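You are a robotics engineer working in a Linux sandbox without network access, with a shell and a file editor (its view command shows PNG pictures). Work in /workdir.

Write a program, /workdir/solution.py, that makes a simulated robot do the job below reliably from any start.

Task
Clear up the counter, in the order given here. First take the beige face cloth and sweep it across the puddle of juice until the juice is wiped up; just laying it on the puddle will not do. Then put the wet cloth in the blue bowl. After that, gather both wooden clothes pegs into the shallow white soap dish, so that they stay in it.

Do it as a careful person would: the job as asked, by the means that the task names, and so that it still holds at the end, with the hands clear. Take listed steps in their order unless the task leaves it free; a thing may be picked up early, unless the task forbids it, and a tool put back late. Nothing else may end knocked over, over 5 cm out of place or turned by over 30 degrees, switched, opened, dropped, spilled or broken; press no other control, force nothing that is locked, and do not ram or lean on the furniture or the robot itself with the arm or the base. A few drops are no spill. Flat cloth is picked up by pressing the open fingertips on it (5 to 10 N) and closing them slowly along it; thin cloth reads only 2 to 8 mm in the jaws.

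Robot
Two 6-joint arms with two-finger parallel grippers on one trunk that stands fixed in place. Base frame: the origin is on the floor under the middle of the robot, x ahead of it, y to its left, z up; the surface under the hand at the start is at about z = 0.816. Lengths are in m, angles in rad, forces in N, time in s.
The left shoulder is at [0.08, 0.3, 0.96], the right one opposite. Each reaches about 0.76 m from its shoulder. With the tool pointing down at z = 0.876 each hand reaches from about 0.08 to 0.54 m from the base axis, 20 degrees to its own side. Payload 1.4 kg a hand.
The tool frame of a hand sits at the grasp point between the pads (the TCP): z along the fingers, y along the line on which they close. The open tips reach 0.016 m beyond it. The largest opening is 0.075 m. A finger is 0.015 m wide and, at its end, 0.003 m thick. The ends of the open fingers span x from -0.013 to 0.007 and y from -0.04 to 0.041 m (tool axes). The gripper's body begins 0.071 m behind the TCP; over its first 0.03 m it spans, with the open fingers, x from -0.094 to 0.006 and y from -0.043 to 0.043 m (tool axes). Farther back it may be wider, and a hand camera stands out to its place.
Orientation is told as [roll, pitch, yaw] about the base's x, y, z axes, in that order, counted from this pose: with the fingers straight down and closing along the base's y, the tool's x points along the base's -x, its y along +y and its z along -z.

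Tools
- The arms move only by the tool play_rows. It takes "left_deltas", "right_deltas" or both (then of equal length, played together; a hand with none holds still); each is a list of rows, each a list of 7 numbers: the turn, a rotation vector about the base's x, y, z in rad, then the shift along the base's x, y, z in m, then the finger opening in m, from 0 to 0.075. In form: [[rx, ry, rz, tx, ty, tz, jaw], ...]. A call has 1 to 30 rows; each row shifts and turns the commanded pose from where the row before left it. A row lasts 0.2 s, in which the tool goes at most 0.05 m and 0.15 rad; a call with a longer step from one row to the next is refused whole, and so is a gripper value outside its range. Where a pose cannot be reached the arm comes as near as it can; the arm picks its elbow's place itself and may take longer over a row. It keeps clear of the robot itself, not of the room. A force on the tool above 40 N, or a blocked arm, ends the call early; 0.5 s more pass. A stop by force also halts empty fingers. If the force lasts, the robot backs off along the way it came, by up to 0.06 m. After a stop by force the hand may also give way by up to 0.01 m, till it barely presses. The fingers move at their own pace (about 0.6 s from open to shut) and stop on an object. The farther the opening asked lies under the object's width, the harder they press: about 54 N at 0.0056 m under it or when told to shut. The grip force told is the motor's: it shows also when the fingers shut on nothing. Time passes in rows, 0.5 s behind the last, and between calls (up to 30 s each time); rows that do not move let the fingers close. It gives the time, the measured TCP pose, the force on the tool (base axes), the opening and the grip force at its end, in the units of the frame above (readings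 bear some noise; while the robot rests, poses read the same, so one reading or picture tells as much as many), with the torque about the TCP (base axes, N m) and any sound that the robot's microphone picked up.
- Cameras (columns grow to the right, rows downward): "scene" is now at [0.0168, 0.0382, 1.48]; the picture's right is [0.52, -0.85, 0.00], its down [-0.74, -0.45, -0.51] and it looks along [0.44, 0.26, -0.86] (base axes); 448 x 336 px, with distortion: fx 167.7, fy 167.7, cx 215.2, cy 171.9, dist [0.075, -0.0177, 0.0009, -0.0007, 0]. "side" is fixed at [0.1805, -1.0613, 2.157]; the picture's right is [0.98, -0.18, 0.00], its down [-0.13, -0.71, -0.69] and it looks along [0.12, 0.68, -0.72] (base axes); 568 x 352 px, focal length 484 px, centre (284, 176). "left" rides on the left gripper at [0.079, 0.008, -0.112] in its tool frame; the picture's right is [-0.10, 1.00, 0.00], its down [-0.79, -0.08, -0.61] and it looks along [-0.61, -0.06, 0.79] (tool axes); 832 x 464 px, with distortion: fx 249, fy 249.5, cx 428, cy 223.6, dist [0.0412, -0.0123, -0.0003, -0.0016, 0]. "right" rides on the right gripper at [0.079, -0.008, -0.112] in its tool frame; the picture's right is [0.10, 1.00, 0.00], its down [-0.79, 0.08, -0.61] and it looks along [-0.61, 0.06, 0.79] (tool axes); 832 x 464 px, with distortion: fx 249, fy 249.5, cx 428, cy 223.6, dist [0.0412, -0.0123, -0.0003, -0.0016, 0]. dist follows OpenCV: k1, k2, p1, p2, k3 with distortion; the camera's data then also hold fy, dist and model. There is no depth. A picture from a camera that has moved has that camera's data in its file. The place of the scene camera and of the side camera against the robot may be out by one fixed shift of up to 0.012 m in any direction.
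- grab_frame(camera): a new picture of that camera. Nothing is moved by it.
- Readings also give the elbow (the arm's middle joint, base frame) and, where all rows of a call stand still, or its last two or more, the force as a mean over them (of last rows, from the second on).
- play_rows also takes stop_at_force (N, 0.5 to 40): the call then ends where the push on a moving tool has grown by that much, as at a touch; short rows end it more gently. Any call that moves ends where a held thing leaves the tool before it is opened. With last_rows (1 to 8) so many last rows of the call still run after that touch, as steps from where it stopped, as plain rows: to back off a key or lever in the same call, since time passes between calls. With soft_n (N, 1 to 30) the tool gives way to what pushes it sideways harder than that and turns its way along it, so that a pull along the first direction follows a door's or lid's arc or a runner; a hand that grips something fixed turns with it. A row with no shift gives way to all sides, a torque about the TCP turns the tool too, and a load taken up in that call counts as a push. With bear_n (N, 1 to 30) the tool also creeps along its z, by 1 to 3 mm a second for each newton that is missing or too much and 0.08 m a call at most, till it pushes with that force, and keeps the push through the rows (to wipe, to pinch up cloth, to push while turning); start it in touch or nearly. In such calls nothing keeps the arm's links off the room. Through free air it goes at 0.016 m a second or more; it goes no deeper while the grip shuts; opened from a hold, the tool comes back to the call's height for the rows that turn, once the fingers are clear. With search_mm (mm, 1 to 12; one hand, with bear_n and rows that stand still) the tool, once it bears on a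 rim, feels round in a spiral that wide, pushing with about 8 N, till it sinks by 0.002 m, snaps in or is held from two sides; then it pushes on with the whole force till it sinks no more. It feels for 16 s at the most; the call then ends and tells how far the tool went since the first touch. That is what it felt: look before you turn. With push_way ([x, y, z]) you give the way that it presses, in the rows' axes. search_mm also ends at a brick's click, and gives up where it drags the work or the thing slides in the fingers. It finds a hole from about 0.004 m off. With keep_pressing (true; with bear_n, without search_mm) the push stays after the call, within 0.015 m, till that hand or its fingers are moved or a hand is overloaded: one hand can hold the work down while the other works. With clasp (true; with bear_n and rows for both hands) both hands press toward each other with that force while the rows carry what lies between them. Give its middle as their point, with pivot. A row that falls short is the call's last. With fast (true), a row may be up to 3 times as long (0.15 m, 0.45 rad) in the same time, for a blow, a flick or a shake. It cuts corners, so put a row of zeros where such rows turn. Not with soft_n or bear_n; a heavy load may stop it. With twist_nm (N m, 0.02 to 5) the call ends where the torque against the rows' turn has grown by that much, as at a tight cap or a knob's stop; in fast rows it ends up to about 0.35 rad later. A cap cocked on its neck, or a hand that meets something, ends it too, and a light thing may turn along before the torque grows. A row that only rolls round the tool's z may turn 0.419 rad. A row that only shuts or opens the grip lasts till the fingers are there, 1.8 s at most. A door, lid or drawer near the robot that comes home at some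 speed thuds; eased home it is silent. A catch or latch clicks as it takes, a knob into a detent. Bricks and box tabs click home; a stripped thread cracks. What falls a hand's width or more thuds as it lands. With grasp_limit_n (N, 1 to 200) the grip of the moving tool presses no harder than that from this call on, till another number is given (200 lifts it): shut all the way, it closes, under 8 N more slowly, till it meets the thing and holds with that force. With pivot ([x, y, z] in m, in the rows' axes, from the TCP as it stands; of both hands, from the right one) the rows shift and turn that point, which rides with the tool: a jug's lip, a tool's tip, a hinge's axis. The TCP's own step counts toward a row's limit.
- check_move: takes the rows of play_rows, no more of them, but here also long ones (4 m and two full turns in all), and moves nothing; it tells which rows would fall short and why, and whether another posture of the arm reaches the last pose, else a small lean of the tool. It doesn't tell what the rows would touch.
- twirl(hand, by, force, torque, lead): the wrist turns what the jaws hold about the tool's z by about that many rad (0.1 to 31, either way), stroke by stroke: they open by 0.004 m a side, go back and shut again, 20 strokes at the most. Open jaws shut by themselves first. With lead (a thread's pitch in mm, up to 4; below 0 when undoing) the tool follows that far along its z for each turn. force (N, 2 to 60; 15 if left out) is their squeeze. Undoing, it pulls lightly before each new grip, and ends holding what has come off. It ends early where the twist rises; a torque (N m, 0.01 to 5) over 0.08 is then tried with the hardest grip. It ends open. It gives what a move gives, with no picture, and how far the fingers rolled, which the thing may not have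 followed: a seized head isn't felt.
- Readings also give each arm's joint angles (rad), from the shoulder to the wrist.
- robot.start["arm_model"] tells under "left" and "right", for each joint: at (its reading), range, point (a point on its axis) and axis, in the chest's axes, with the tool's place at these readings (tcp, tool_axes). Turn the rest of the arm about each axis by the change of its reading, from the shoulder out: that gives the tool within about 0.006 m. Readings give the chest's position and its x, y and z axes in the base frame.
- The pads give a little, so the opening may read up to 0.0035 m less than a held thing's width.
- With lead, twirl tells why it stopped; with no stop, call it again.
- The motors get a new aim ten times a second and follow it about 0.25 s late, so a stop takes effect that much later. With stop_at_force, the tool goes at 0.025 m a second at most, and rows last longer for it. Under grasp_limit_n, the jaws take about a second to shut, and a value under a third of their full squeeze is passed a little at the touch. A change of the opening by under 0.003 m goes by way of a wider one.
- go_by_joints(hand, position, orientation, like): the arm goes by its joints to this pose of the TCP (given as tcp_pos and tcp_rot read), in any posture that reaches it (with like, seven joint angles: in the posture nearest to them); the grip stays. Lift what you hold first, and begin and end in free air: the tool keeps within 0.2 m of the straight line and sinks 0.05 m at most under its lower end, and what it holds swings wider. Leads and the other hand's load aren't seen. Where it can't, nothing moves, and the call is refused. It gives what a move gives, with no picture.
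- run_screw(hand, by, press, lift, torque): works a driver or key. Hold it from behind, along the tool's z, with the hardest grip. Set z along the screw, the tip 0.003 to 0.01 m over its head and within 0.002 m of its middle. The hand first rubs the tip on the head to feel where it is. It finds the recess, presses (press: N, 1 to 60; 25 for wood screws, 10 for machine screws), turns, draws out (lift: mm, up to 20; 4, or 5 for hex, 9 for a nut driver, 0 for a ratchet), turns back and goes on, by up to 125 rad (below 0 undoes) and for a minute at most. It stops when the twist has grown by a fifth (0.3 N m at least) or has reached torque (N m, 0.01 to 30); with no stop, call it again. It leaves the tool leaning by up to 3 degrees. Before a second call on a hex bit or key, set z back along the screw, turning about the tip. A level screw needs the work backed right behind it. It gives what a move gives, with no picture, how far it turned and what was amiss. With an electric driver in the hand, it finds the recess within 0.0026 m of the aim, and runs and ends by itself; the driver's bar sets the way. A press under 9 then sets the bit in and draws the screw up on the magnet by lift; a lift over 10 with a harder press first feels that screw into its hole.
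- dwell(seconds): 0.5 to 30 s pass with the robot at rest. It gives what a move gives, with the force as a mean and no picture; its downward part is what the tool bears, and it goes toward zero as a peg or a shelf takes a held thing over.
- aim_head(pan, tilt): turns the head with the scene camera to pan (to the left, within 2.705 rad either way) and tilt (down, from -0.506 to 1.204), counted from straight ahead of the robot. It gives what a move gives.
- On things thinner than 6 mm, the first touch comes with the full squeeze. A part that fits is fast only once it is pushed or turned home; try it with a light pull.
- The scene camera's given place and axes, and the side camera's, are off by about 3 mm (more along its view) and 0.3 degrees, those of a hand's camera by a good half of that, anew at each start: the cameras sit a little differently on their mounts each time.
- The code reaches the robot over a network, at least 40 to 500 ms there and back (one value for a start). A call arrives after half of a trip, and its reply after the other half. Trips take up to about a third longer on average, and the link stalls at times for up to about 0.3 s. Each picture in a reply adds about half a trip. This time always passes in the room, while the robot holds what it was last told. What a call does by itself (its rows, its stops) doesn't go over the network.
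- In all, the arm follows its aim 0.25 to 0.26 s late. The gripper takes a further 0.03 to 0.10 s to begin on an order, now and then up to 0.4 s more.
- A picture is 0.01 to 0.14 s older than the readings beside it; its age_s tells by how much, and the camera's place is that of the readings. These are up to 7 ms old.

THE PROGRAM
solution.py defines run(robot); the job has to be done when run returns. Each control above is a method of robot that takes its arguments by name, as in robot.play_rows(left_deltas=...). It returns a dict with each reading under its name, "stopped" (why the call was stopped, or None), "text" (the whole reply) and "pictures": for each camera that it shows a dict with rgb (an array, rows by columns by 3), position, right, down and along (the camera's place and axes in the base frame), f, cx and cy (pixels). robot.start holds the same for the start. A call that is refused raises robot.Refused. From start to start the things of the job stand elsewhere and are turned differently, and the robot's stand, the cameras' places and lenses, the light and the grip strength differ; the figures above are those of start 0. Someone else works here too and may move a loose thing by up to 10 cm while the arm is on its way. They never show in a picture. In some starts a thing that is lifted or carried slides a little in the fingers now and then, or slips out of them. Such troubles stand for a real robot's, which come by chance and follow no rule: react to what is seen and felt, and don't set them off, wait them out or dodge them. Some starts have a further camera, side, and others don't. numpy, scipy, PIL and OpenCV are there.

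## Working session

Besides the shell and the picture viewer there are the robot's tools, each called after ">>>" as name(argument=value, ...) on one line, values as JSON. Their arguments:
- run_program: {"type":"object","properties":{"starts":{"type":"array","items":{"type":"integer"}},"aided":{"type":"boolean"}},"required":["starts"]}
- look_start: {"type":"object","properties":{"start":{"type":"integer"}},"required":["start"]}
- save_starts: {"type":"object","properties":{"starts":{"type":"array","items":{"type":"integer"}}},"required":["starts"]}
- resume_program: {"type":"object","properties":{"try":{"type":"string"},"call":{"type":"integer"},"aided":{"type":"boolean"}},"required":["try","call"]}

Start 0 reads:
time_s: 0.0
left_tcp_pos: [0.3941, 0.2977, 0.8922]
left_tcp_rot: [-0.007, 0.014, -0.011]
left_wrist_force: [-0.6, -0.1, -0.8]
left_wrist_torque: [-0.02, -0.04, 0.03]
left_opening: 0.0748
left_finger_force: 0.1
left_joint angles: [0.005, 0.461, 0.0, 1.607, 1.087, 1.564, -0.005]
left_elbow: [0.1982, 0.2999, 1.1956]
right_tcp_pos: [0.3975, -0.2998, 0.8844]
right_tcp_rot: [0.005, -0.002, 0.003]
right_wrist_force: [0.0, 0.6, -0.4]
right_wrist_torque: [-0.02, -0.03, 0.0]
right_opening: 0.0751
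right_finger_force: 0.0
right_joint angles: [-0.002, 0.468, 0.0, 1.628, 1.044, 1.566, -0.005]
right_elbow: [0.1998, -0.3023, 1.1976]
chest position: [-0.0, 0.0001, 0.96]
chest axes: [[1.0, 0.0, 0.0], [0.0, 1.0, 0.0], [0.0, 0.0, 1.0]]
head pan, tilt: [0.546, 1.037]
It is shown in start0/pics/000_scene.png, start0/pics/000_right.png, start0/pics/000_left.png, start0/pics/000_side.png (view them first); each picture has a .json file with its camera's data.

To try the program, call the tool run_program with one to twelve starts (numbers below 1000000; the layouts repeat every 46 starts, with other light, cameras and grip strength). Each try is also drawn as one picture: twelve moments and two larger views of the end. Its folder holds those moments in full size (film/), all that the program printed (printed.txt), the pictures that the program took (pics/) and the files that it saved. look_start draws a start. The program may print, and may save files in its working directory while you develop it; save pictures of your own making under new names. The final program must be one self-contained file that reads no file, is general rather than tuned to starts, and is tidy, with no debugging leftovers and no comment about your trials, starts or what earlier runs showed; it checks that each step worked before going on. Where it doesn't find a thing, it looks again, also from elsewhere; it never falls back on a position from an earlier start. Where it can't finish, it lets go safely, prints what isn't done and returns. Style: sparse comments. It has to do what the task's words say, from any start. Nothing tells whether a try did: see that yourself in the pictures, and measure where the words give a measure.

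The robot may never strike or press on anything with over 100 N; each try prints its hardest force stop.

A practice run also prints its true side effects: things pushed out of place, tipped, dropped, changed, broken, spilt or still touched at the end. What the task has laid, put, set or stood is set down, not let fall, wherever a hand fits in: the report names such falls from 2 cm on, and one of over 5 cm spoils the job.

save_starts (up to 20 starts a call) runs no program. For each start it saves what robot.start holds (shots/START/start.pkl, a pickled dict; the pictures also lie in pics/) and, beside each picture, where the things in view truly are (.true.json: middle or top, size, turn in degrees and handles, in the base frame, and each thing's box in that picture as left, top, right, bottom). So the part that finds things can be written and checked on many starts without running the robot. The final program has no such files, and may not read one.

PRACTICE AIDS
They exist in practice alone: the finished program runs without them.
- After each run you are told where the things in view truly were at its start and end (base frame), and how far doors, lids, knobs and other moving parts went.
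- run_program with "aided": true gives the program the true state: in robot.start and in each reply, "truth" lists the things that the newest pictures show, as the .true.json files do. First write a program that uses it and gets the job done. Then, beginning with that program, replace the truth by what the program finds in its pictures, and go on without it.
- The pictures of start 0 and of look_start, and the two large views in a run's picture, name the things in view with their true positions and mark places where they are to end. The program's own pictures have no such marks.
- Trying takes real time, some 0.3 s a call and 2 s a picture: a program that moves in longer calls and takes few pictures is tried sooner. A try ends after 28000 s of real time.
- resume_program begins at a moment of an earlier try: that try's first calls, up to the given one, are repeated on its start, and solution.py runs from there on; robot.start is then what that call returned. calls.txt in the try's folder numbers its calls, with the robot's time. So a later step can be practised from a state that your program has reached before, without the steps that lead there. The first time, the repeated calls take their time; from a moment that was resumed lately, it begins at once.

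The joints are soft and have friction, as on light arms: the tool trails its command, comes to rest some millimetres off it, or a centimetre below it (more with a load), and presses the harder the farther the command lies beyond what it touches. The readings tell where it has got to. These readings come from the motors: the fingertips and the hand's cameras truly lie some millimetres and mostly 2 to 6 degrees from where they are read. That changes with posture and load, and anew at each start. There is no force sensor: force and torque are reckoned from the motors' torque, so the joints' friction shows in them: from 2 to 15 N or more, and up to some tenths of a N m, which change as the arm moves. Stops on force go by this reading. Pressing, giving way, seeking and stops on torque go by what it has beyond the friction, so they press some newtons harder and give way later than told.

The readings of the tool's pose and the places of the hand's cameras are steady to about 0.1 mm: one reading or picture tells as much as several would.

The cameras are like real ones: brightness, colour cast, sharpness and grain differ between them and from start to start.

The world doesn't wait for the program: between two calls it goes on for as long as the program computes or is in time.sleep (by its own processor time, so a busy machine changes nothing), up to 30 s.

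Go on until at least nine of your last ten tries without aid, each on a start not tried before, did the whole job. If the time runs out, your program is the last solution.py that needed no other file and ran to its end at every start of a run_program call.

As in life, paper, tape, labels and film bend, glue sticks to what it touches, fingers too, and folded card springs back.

```bash
cd /workdir; ls -laR . | head -50; cat start0/pics/*.json; nproc; free -g; python3 -c "import sys,numpy,scipy,cv2,PIL;print(sys.version,numpy.__version__,scipy.__version__,cv2.__version__,PIL.__version__)"
```

```text
.:
total 16
drwxr-xr-x  4 agent agent 4096 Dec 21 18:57 .
drwxr-xr-x 22 root  root  4096 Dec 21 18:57 ..
drwxr-xr-x  2 agent agent 4096 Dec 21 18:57 pics
drwxr-xr-x  3 agent agent 4096 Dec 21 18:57 start0

./pics:
total 8
drwxr-xr-x 2 agent agent 4096 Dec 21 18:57 .
drwxr-xr-x 4 agent agent 4096 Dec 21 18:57 ..

./start0:
total 12
drwxr-xr-x 3 agent agent 4096 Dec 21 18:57 .
drwxr-xr-x 4 agent agent 4096 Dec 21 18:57 ..
drwxr-xr-x 2 agent agent 4096 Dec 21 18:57 pics

./start0/pics:
total 1388
drwxr-xr-x 2 agent agent   4096 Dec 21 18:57 .
drwxr-xr-x 3 agent agent   4096 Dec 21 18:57 ..
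-rw-r--r-- 1 agent agent    277 Jan  1  1970 000_left.json
-rw-r--r-- 1 agent agent 461832 Jan  1  1970 000_left.png
-rw-r--r-- 1 agent agent    279 Jan  1  1970 000_right.json
-rw-r--r-- 1 agent agent 422452 Jan  1  1970 000_right.png
-rw-r--r-- 1 agent agent    274 Jan  1  1970 000_scene.json
-rw-r--r-- 1 agent agent 211896 Jan  1  1970 000_scene.png
-rw-r--r-- 1 agent agent    197 Jan  1  1970 000_side.json
-rw-r--r-- 1 agent agent 292727 Jan  1  1970 000_side.png
{"position": [0.3185, 0.3063, 1.007], "right": [0.1071, 0.9942, -0.005], "down": [0.794, -0.0825, 0.6023], "along": [0.5985, -0.0685, -0.7983], "f": 249.0, "cx": 428.0, "cy": 223.6, "fy": 249.5, "dist": [0.0412, -0.0123, -0.0003, -0.0016, 0], "model": "radial", "age_s": 0.019}{"position": [0.3186, -0.3082, 0.9972], "right": [-0.1019, 0.9948, 0.0077], "down": [0.7848, 0.0756, 0.6151], "along": [0.6113, 0.0687, -0.7884], "f": 249.0, "cx": 428.0, "cy": 223.6, "fy": 249.5, "dist": [0.0412, -0.0123, -0.0003, -0.0016, 0], "model": "radial", "age_s": 0.046}{"position": [0.0168, 0.0382, 1.48], "right": [0.5197, -0.8543, 0.0], "down": [-0.7352, -0.4472, -0.5095], "along": [0.4352, 0.2648, -0.8605], "f": 167.7, "cx": 215.2, "cy": 171.9, "fy": 167.7, "dist": [0.075, -0.0177, 0.0009, -0.0007, 0], "model": "radial", "age_s": 0.023}{"position": [0.1805, -1.0613, 2.157], "right": [0.9837, -0.1798, 0.0], "down": [-0.1298, -0.7102, -0.6919], "along": [0.1244, 0.6807, -0.722], "f": 483.6, "cx": 284.0, "cy": 176.0, "age_s": 0.029}2
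               total        used        free      shared  buff/cache   available
Mem:               3           0           3           0           0           3
Swap:              0           0           0
3.13.15 (main, Aug  5 2026, 12:25:43) [GCC 15.3.0] 2.3.5 1.16.1 4.12.0 12.3.0
```

View /workdir/start0/pics/000_scene.png

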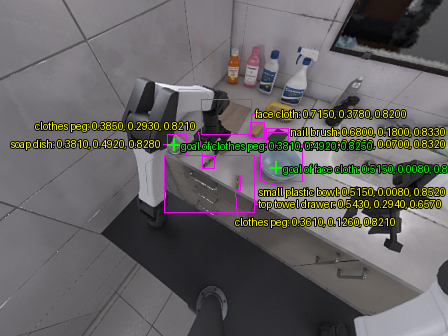

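View /workdir/start0/pics/000_right.png

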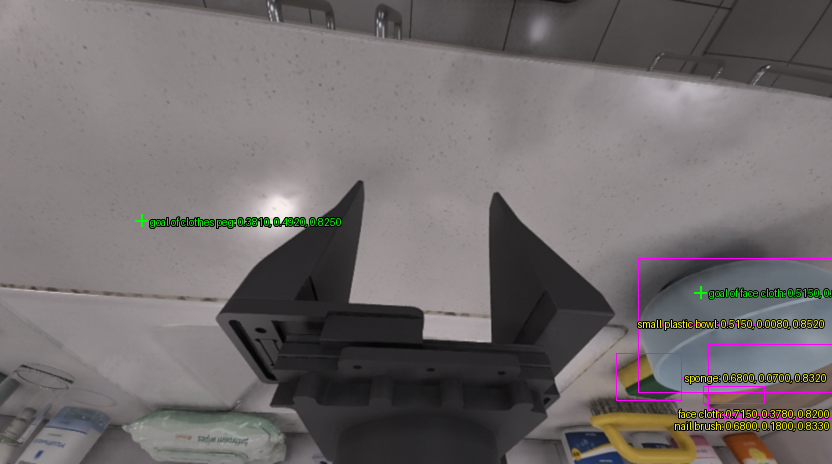

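View /workdir/start0/pics/000_left.png

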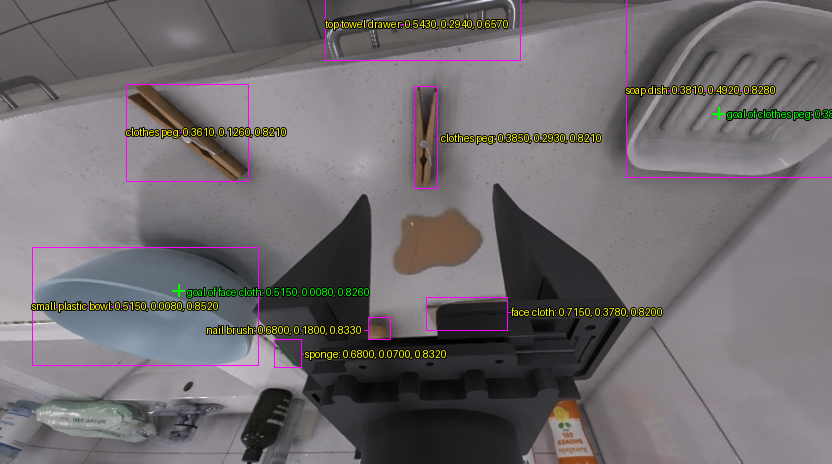

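View /workdir/start0/pics/000_side.png

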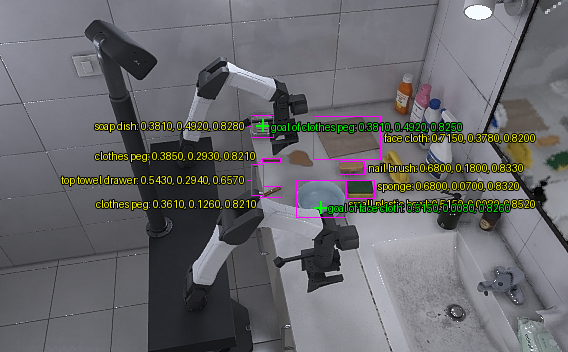

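>>> save_starts(starts=[0,1,2,3,4,5,6,7,8,9,10,11,12,13,14,15,16,17,18,19])

```text
shots/0: start.pkl, pics/000_scene.true.json, pics/000_right.true.json, pics/000_left.true.json, pics/000_side.true.json
shots/1: start.pkl, pics/000_scene.true.json, pics/000_right.true.json, pics/000_left.true.json, pics/000_side.true.json
shots/2: start.pkl, pics/000_scene.true.json, pics/000_right.true.json, pics/000_left.true.json, pics/000_side.true.json
shots/3: start.pkl, pics/000_scene.true.json, pics/000_right.true.json, pics/000_left.true.json, pics/000_side.true.json
shots/4: start.pkl, pics/000_scene.true.json, pics/000_right.true.json, pics/000_left.true.json, pics/000_side.true.json
shots/5: start.pkl, pics/000_scene.true.json, pics/000_right.true.json, pics/000_left.true.json, pics/000_side.true.json
shots/6: start.pkl, pics/000_scene.true.json, pics/000_right.true.json, pics/000_left.true.json, pics/000_side.true.json
shots/7: start.pkl, pics/000_scene.true.json, pics/000_right.true.json, pics/000_left.true.json, pics/000_side.true.json
shots/8: start.pkl, pics/000_scene.true.json, pics/000_right.true.json, pics/000_left.true.json, pics/000_side.true.json
shots/9: start.pkl, pics/000_scene.true.json, pics/000_right.true.json, pics/000_left.true.json, pics/000_side.true.json
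shots/10: start.pkl, pics/000_scene.true.json, pics/000_right.true.json, pics/000_left.true.json, pics/000_side.true.json
shots/11: start.pkl, pics/000_scene.true.json, pics/000_right.true.json, pics/000_left.true.json, pics/000_side.true.json
shots/12: start.pkl, pics/000_scene.true.json, pics/000_right.true.json, pics/000_left.true.json, pics/000_side.true.json
shots/13: start.pkl, pics/000_scene.true.json, pics/000_right.true.json, pics/000_left.true.json, pics/000_side.true.json
shots/14: start.pkl, pics/000_scene.true.json, pics/000_right.true.json, pics/000_left.true.json, pics/000_side.true.json
shots/15: start.pkl, pics/000_scene.true.json, pics/000_right.true.json, pics/000_left.true.json, pics/000_side.true.json
shots/16: start.pkl, pics/000_scene.true.json, pics/000_right.true.json, pics/000_left.true.json, pics/000_side.true.json
shots/17: start.pkl, pics/000_scene.true.json, pics/000_right.true.json, pics/000_left.true.json, pics/000_side.true.json
shots/18: start.pkl, pics/000_scene.true.json, pics/000_right.true.json, pics/000_left.true.json, pics/000_side.true.json
shots/19: start.pkl, pics/000_scene.true.json, pics/000_right.true.json, pics/000_left.true.json, pics/000_side.true.json
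```

```bash
cd /workdir; ls shots/0 shots/0/pics; cat shots/0/pics/000_scene.true.json; echo; cat shots/0/pics/000_left.true.json; python3 -c "
import pickle,pprint
d=pickle.load(open('shots/0/start.pkl','rb'))
for k,v in d.items():
    if k=='pictures':
        for c,p in v.items():
            print(c,{a:(b if a!='rgb' else b.shape) for a,b in p.items()})
    else:
        print(k); pprint.pprint(v,width=200)
"
```

```text
shots/0:
pics
start.pkl

shots/0/pics:
000_left.json
000_left.png
000_left.true.json
000_right.json
000_right.png
000_right.true.json
000_scene.json
000_scene.png
000_scene.true.json
000_side.json
000_side.png
000_side.true.json
{"time_s": 0.0, "things": [{"name": "face cloth", "centre": [0.715, 0.378, 0.82], "corners": [[0.833, 0.282, 0.819], [0.817, 0.49, 0.819], [0.598, 0.477, 0.819], [0.615, 0.262, 0.819]], "top_z": 0.832, "box": [201, 99, 251, 134]}, {"name": "small plastic bowl", "centre": [0.515, 0.008, 0.852], "size": [0.17, 0.166, 0.071], "yaw": 176.0, "tilt": 0, "foot_top_z": [0.816, 0.887], "box": [260, 145, 302, 181]}, {"name": "clothes peg", "centre": [0.385, 0.293, 0.821], "size": [0.072, 0.012, 0.01], "yaw": -11.0, "tilt": 0, "foot_top_z": [0.816, 0.826], "box": [202, 156, 214, 168]}, {"name": "soap dish", "centre": [0.381, 0.492, 0.828], "size": [0.125, 0.09, 0.024], "yaw": -101.0, "tilt": 0, "foot_top_z": [0.816, 0.84], "box": [167, 134, 186, 155]}, {"name": "clothes peg", "centre": [0.361, 0.126, 0.821], "size": [0.072, 0.012, 0.01], "yaw": 22.0, "tilt": 0, "foot_top_z": [0.816, 0.826], "box": [235, 175, 240, 190]}, {"name": "top towel drawer", "centre": [0.543, 0.294, 0.657], "handles": [[0.315, 0.295, 0.72]], "moves": "slides", "axis": [-1.0, 0.0, 0.0], "now": 0.0, "shut_open": [0.0, 0.4], "box": [164, 155, 254, 212]}, {"name":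 "nail brush", "centre": [0.68, 0.18, 0.833], "size": [0.095, 0.036, 0.034], "yaw": -5.0, "tilt": 0, "foot_top_z": [0.816, 0.85], "box": [250, 122, 264, 138]}, {"name": "sponge", "centre": [0.68, 0.07, 0.832], "corners": [[0.729, 0.092, 0.819], [0.641, 0.107, 0.819], [0.631, 0.048, 0.833], [0.719, 0.033, 0.845]], "top_z": 0.848, "box": [266, 128, 288, 146]}]}
{"time_s": 0.0, "things": [{"name": "face cloth", "centre": [0.715, 0.378, 0.82], "corners": [[0.833, 0.282, 0.819], [0.817, 0.49, 0.819], [0.598, 0.477, 0.819], [0.615, 0.262, 0.819]], "top_z": 0.832, "box": [426, 297, 507, 330]}, {"name": "small plastic bowl", "centre": [0.515, 0.008, 0.852], "size": [0.17, 0.166, 0.071], "yaw": 176.0, "tilt": 0, "foot_top_z": [0.816, 0.887], "box": [32, 247, 258, 365]}, {"name": "clothes peg", "centre": [0.385, 0.293, 0.821], "size": [0.072, 0.012, 0.01], "yaw": -11.0, "tilt": 0, "foot_top_z": [0.816, 0.826], "box": [414, 86, 437, 188]}, {"name": "soap dish", "centre": [0.381, 0.492, 0.828], "size": [0.125, 0.09, 0.024], "yaw": -101.0, "tilt": 0, "foot_top_z": [0.816, 0.84], "box": [626, -2, 876, 177]}, {"name": "clothes peg", "centre": [0.361, 0.126, 0.821], "size": [0.072, 0.012, 0.01], "yaw": 22.0, "tilt": 0, "foot_top_z": [0.816, 0.826], "box": [126, 84, 248, 181]}, {"name": "top towel drawer", "centre": [0.543, 0.294, 0.657], "handles": [[0.315, 0.295, 0.72]], "moves": "slides", "axis": [-1.0, 0.0, 0.0], "now": 0.0, "shut_open": [0.0, 0.4], "box": [325, -13, 520, 60]}, {"name": "nail brush", "centre": [0.68, 0.18, 0.833], "size": [0.095, 0.036, 0.034], "yaw": -5.0, "tilt": 0, "foot_top_z": [0.816, 0.85], "box": [368, 317, 390, 339]}, {"name": "sponge", "centre": [0.68, 0.07, 0.832], "corners": [[0.729, 0.092, 0.819], [0.641, 0.107, 0.819], [0.631, 0.048, 0.833], [0.719, 0.033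, 0.845]], "top_z": 0.848, "box": [274, 339, 301, 367]}]}stopped
None
text
('time_s: 0.0\n'
 'left_tcp_pos: [0.3941, 0.2977, 0.8922]\n'
 'left_tcp_rot: [-0.007, 0.014, -0.011]\n'
 'left_wrist_force: [-0.6, -0.1, -0.8]\n'
 'left_wrist_torque: [-0.02, -0.04, 0.03]\n'
 'left_opening: 0.0748\n'
 'left_finger_force: 0.1\n'
 'left_joint angles: [0.005, 0.461, 0.0, 1.607, 1.087, 1.564, -0.005]\n'
 'left_elbow: [0.1982, 0.2999, 1.1956]\n'
 'right_tcp_pos: [0.3975, -0.2998, 0.8844]\n'
 'right_tcp_rot: [0.005, -0.002, 0.003]\n'
 'right_wrist_force: [0.0, 0.6, -0.4]\n'
 'right_wrist_torque: [-0.02, -0.03, 0.0]\n'
 'right_opening: 0.0751\n'
 'right_finger_force: 0.0\n'
 'right_joint angles: [-0.002, 0.468, 0.0, 1.628, 1.044, 1.566, -0.005]\n'
 'right_elbow: [0.1998, -0.3023, 1.1976]\n'
 'chest position: [-0.0, 0.0001, 0.96]\n'
 'chest axes: [[1.0, 0.0, 0.0], [0.0, 1.0, 0.0], [0.0, 0.0, 1.0]]\n'
 'head pan, tilt: [0.546, 1.037]')
time_s
0.0
left_tcp_pos
[0.3941, 0.2977, 0.8922]
left_tcp_rot
[-0.007, 0.014, -0.011]
left_wrist_force
[-0.6, -0.1, -0.8]
left_wrist_torque
[-0.02, -0.04, 0.03]
left_opening
0.0748
left_finger_force
0.1
left_joint angles
[0.005, 0.461, 0.0, 1.607, 1.087, 1.564, -0.005]
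left_elbow
[0.1982, 0.2999, 1.1956]
right_tcp_pos
[0.3975, -0.2998, 0.8844]
right_tcp_rot
[0.005, -0.002, 0.003]
right_wrist_force
[0.0, 0.6, -0.4]
right_wrist_torque
[-0.02, -0.03, 0.0]
right_opening
0.0751
right_finger_force
0.0
right_joint angles
[-0.002, 0.468, 0.0, 1.628, 1.044, 1.566, -0.005]
right_elbow
[0.1998, -0.3023, 1.1976]
chest position
[-0.0, 0.0001, 0.96]
chest axes
[[1.0, 0.0, 0.0], [0.0, 1.0, 0.0], [0.0, 0.0, 1.0]]
head pan, tilt
[0.546, 1.037]
scene {'position': array([0.0168, 0.0382, 1.48  ]), 'right': array([ 0.5197, -0.8543,  0.    ]), 'down': array([-0.7352, -0.4472, -0.5095]), 'along': array([ 0.4352,  0.2648, -0.8605]), 'f': 167.7, 'cx': 215.2, 'cy': 171.9, 'fy': 167.7, 'dist': array([ 0.075 , -0.0177,  0.0009, -0.0007,  0.    ]), 'model': 'radial', 'age_s': 0.023, 'rgb': (336, 448, 3)}
right {'position': array([ 0.3186, -0.3082,  0.9972]), 'right': array([-0.1019,  0.9948,  0.0077]), 'down': array([0.7848, 0.0756, 0.6151]), 'along': array([ 0.6113,  0.0687, -0.7884]), 'f': 249.0, 'cx': 428.0, 'cy': 223.6, 'fy': 249.5, 'dist': array([ 0.0412, -0.0123, -0.0003, -0.0016,  0.    ]), 'model': 'radial', 'age_s': 0.046, 'rgb': (464, 832, 3)}
left {'position': array([0.3185, 0.3063, 1.007 ]), 'right': array([ 0.1071,  0.9942, -0.005 ]), 'down': array([ 0.794 , -0.0825,  0.6023]), 'along': array([ 0.5985, -0.0685, -0.7983]), 'f': 249.0, 'cx': 428.0, 'cy': 223.6, 'fy': 249.5, 'dist': array([ 0.0412, -0.0123, -0.0003, -0.0016,  0.    ]), 'model': 'radial', 'age_s': 0.019, 'rgb': (464, 832, 3)}
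side {'position': array([ 0.1805, -1.0613,  2.157 ]), 'right': array([ 0.9837, -0.1798,  0.    ]), 'down': array([-0.1298, -0.7102, -0.6919]), 'along': array([ 0.1244,  0.6807, -0.722 ]), 'f': 483.6, 'cx': 284.0, 'cy': 176.0, 'age_s': 0.029, 'rgb': (352, 568, 3)}
arm_model
{'left': {'at': [0.00489, 0.46164, 0.0, 1.60745, 1.08647, 1.56451, -0.00559],
          'axis': [[0.0, 0.0, -1.0], [0.0049, 1.0, 0.0], [0.0, 0.0, 0.0], [0.0049, 1.0, 0.0], [0.0049, 1.0, 0.0], [0.9999, -0.0049, -0.0139], [0.0139, 0.0062, 0.9999]],
          'point': [[0.06, 0.3, -0.0409], [0.08, 0.2999, 0.0], [0.08, 0.2999, 0.0], [0.1976, 0.2993, 0.2364], [0.4415, 0.2981, 0.172], [0.4799, 0.2979, 0.0975], [0.4399, 0.2979, 0.0627]],
          'range': [[-2.58309, 3.01942], [-1.53589, 2.05949], [0.0, 0.0], [0.03491, 3.05433], [-1.53589, 1.53589], [0.03491, 3.10669], [-2.05949, 2.05949]],
          'slides': [False, False, False, False, False, False, False],
          'tcp': [0.3941, 0.2976, -0.0677],
          'tool_axes': [[-0.9999, 0.0105, 0.0139], [0.0104, 0.9999, -0.0063], [-0.0139, -0.0062, -0.9999]]},
 'right': {'at': [-0.00175, 0.46792, 0.0, 1.62839, 1.04353, 1.56539, -0.00524],
           'axis': [[0.0, 0.0, 1.0], [0.0017, 1.0, 0.0], [0.0, 0.0, 0.0], [0.0017, 1.0, 0.0], [0.0017, 1.0, 0.0], [-1.0, 0.0017, -0.0018], [0.0018, 0.0053, -1.0]],
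           'point': [[0.06, -0.3, -0.0409], [0.08, -0.3, 0.0], [0.08, -0.3, 0.0], [0.1991, -0.3002, 0.2356], [0.4411, -0.3006, 0.1646], [0.4807, -0.3007, 0.0907], [0.4413, -0.3004, 0.0553]],
           'range': [[-2.58309, 3.01942], [-1.53589, 2.05949], [0.0, 0.0], [0.03491, 3.05433], [-1.53589, 1.53589], [0.03491, 3.10669], [-2.05949, 2.05949]],
           'slides': [False, False, False, False, False, False, False],
           'tcp': [0.3975, -0.2999, -0.0757],
           'tool_axes': [[-1.0, -0.0036, -0.0018], [-0.0037, 1.0, 0.0053], [0.0018, 0.0053, -1.0]]}}
```

>>> save_starts(starts=[20,21,22,23,24,25,26,27,28,29,30,31,32,33,34,35,36,37,38,39])

```text
shots/20: start.pkl, pics/000_scene.true.json, pics/000_right.true.json, pics/000_left.true.json, pics/000_side.true.json
shots/21: start.pkl, pics/000_scene.true.json, pics/000_right.true.json, pics/000_left.true.json, pics/000_side.true.json
shots/22: start.pkl, pics/000_scene.true.json, pics/000_right.true.json, pics/000_left.true.json, pics/000_side.true.json
shots/23: start.pkl, pics/000_scene.true.json, pics/000_right.true.json, pics/000_left.true.json, pics/000_side.true.json
shots/24: start.pkl, pics/000_scene.true.json, pics/000_right.true.json, pics/000_left.true.json, pics/000_side.true.json
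shots/25: start.pkl, pics/000_scene.true.json, pics/000_right.true.json, pics/000_left.true.json, pics/000_side.true.json
shots/26: start.pkl, pics/000_scene.true.json, pics/000_right.true.json, pics/000_left.true.json, pics/000_side.true.json
shots/27: start.pkl, pics/000_scene.true.json, pics/000_right.true.json, pics/000_left.true.json, pics/000_side.true.json
shots/28: start.pkl, pics/000_scene.true.json, pics/000_right.true.json, pics/000_left.true.json, pics/000_side.true.json
shots/29: start.pkl, pics/000_scene.true.json, pics/000_right.true.json, pics/000_left.true.json, pics/000_side.true.json
shots/30: start.pkl, pics/000_scene.true.json, pics/000_right.true.json, pics/000_left.true.json, pics/000_side.true.json
shots/31: start.pkl, pics/000_scene.true.json, pics/000_right.true.json, pics/000_left.true.json, pics/000_side.true.json
shots/32: start.pkl, pics/000_scene.true.json, pics/000_right.true.json, pics/000_left.true.json, pics/000_side.true.json
shots/33: start.pkl, pics/000_scene.true.json, pics/000_right.true.json, pics/000_left.true.json, pics/000_side.true.json
shots/34: start.pkl, pics/000_scene.true.json, pics/000_right.true.json, pics/000_left.true.json, pics/000_side.true.json
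shots/35: start.pkl, pics/000_scene.true.json, pics/000_right.true.json, pics/000_left.true.json, pics/000_side.true.json
shots/36: start.pkl, pics/000_scene.true.json, pics/000_right.true.json, pics/000_left.true.json, pics/000_side.true.json
shots/37: start.pkl, pics/000_scene.true.json, pics/000_right.true.json, pics/000_left.true.json, pics/000_side.true.json
shots/38: start.pkl, pics/000_scene.true.json, pics/000_right.true.json, pics/000_left.true.json, pics/000_side.true.json
shots/39: start.pkl, pics/000_scene.true.json, pics/000_right.true.json, pics/000_left.true.json, pics/000_side.true.json
```

>>> save_starts(starts=[40,41,42,43,44,45,46,47,48,49,50,51])

```text
shots/40: start.pkl, pics/000_scene.true.json, pics/000_right.true.json, pics/000_left.true.json, pics/000_side.true.json
shots/41: start.pkl, pics/000_scene.true.json, pics/000_right.true.json, pics/000_left.true.json, pics/000_side.true.json
shots/42: start.pkl, pics/000_scene.true.json, pics/000_right.true.json, pics/000_left.true.json, pics/000_side.true.json
shots/43: start.pkl, pics/000_scene.true.json, pics/000_right.true.json, pics/000_left.true.json, pics/000_side.true.json
shots/44: start.pkl, pics/000_scene.true.json, pics/000_right.true.json, pics/000_left.true.json, pics/000_side.true.json
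shots/45: start.pkl, pics/000_scene.true.json, pics/000_right.true.json, pics/000_left.true.json, pics/000_side.true.json
shots/46: start.pkl, pics/000_scene.true.json, pics/000_right.true.json, pics/000_left.true.json, pics/000_side.true.json
shots/47: start.pkl, pics/000_scene.true.json, pics/000_right.true.json, pics/000_left.true.json, pics/000_side.true.json
shots/48: start.pkl, pics/000_scene.true.json, pics/000_right.true.json, pics/000_left.true.json, pics/000_side.true.json
shots/49: start.pkl, pics/000_scene.true.json, pics/000_right.true.json, pics/000_left.true.json, pics/000_side.true.json
shots/50: start.pkl, pics/000_scene.true.json, pics/000_right.true.json, pics/000_left.true.json, pics/000_side.true.json
shots/51: start.pkl, pics/000_scene.true.json, pics/000_right.true.json, pics/000_left.true.json, pics/000_side.true.json
```

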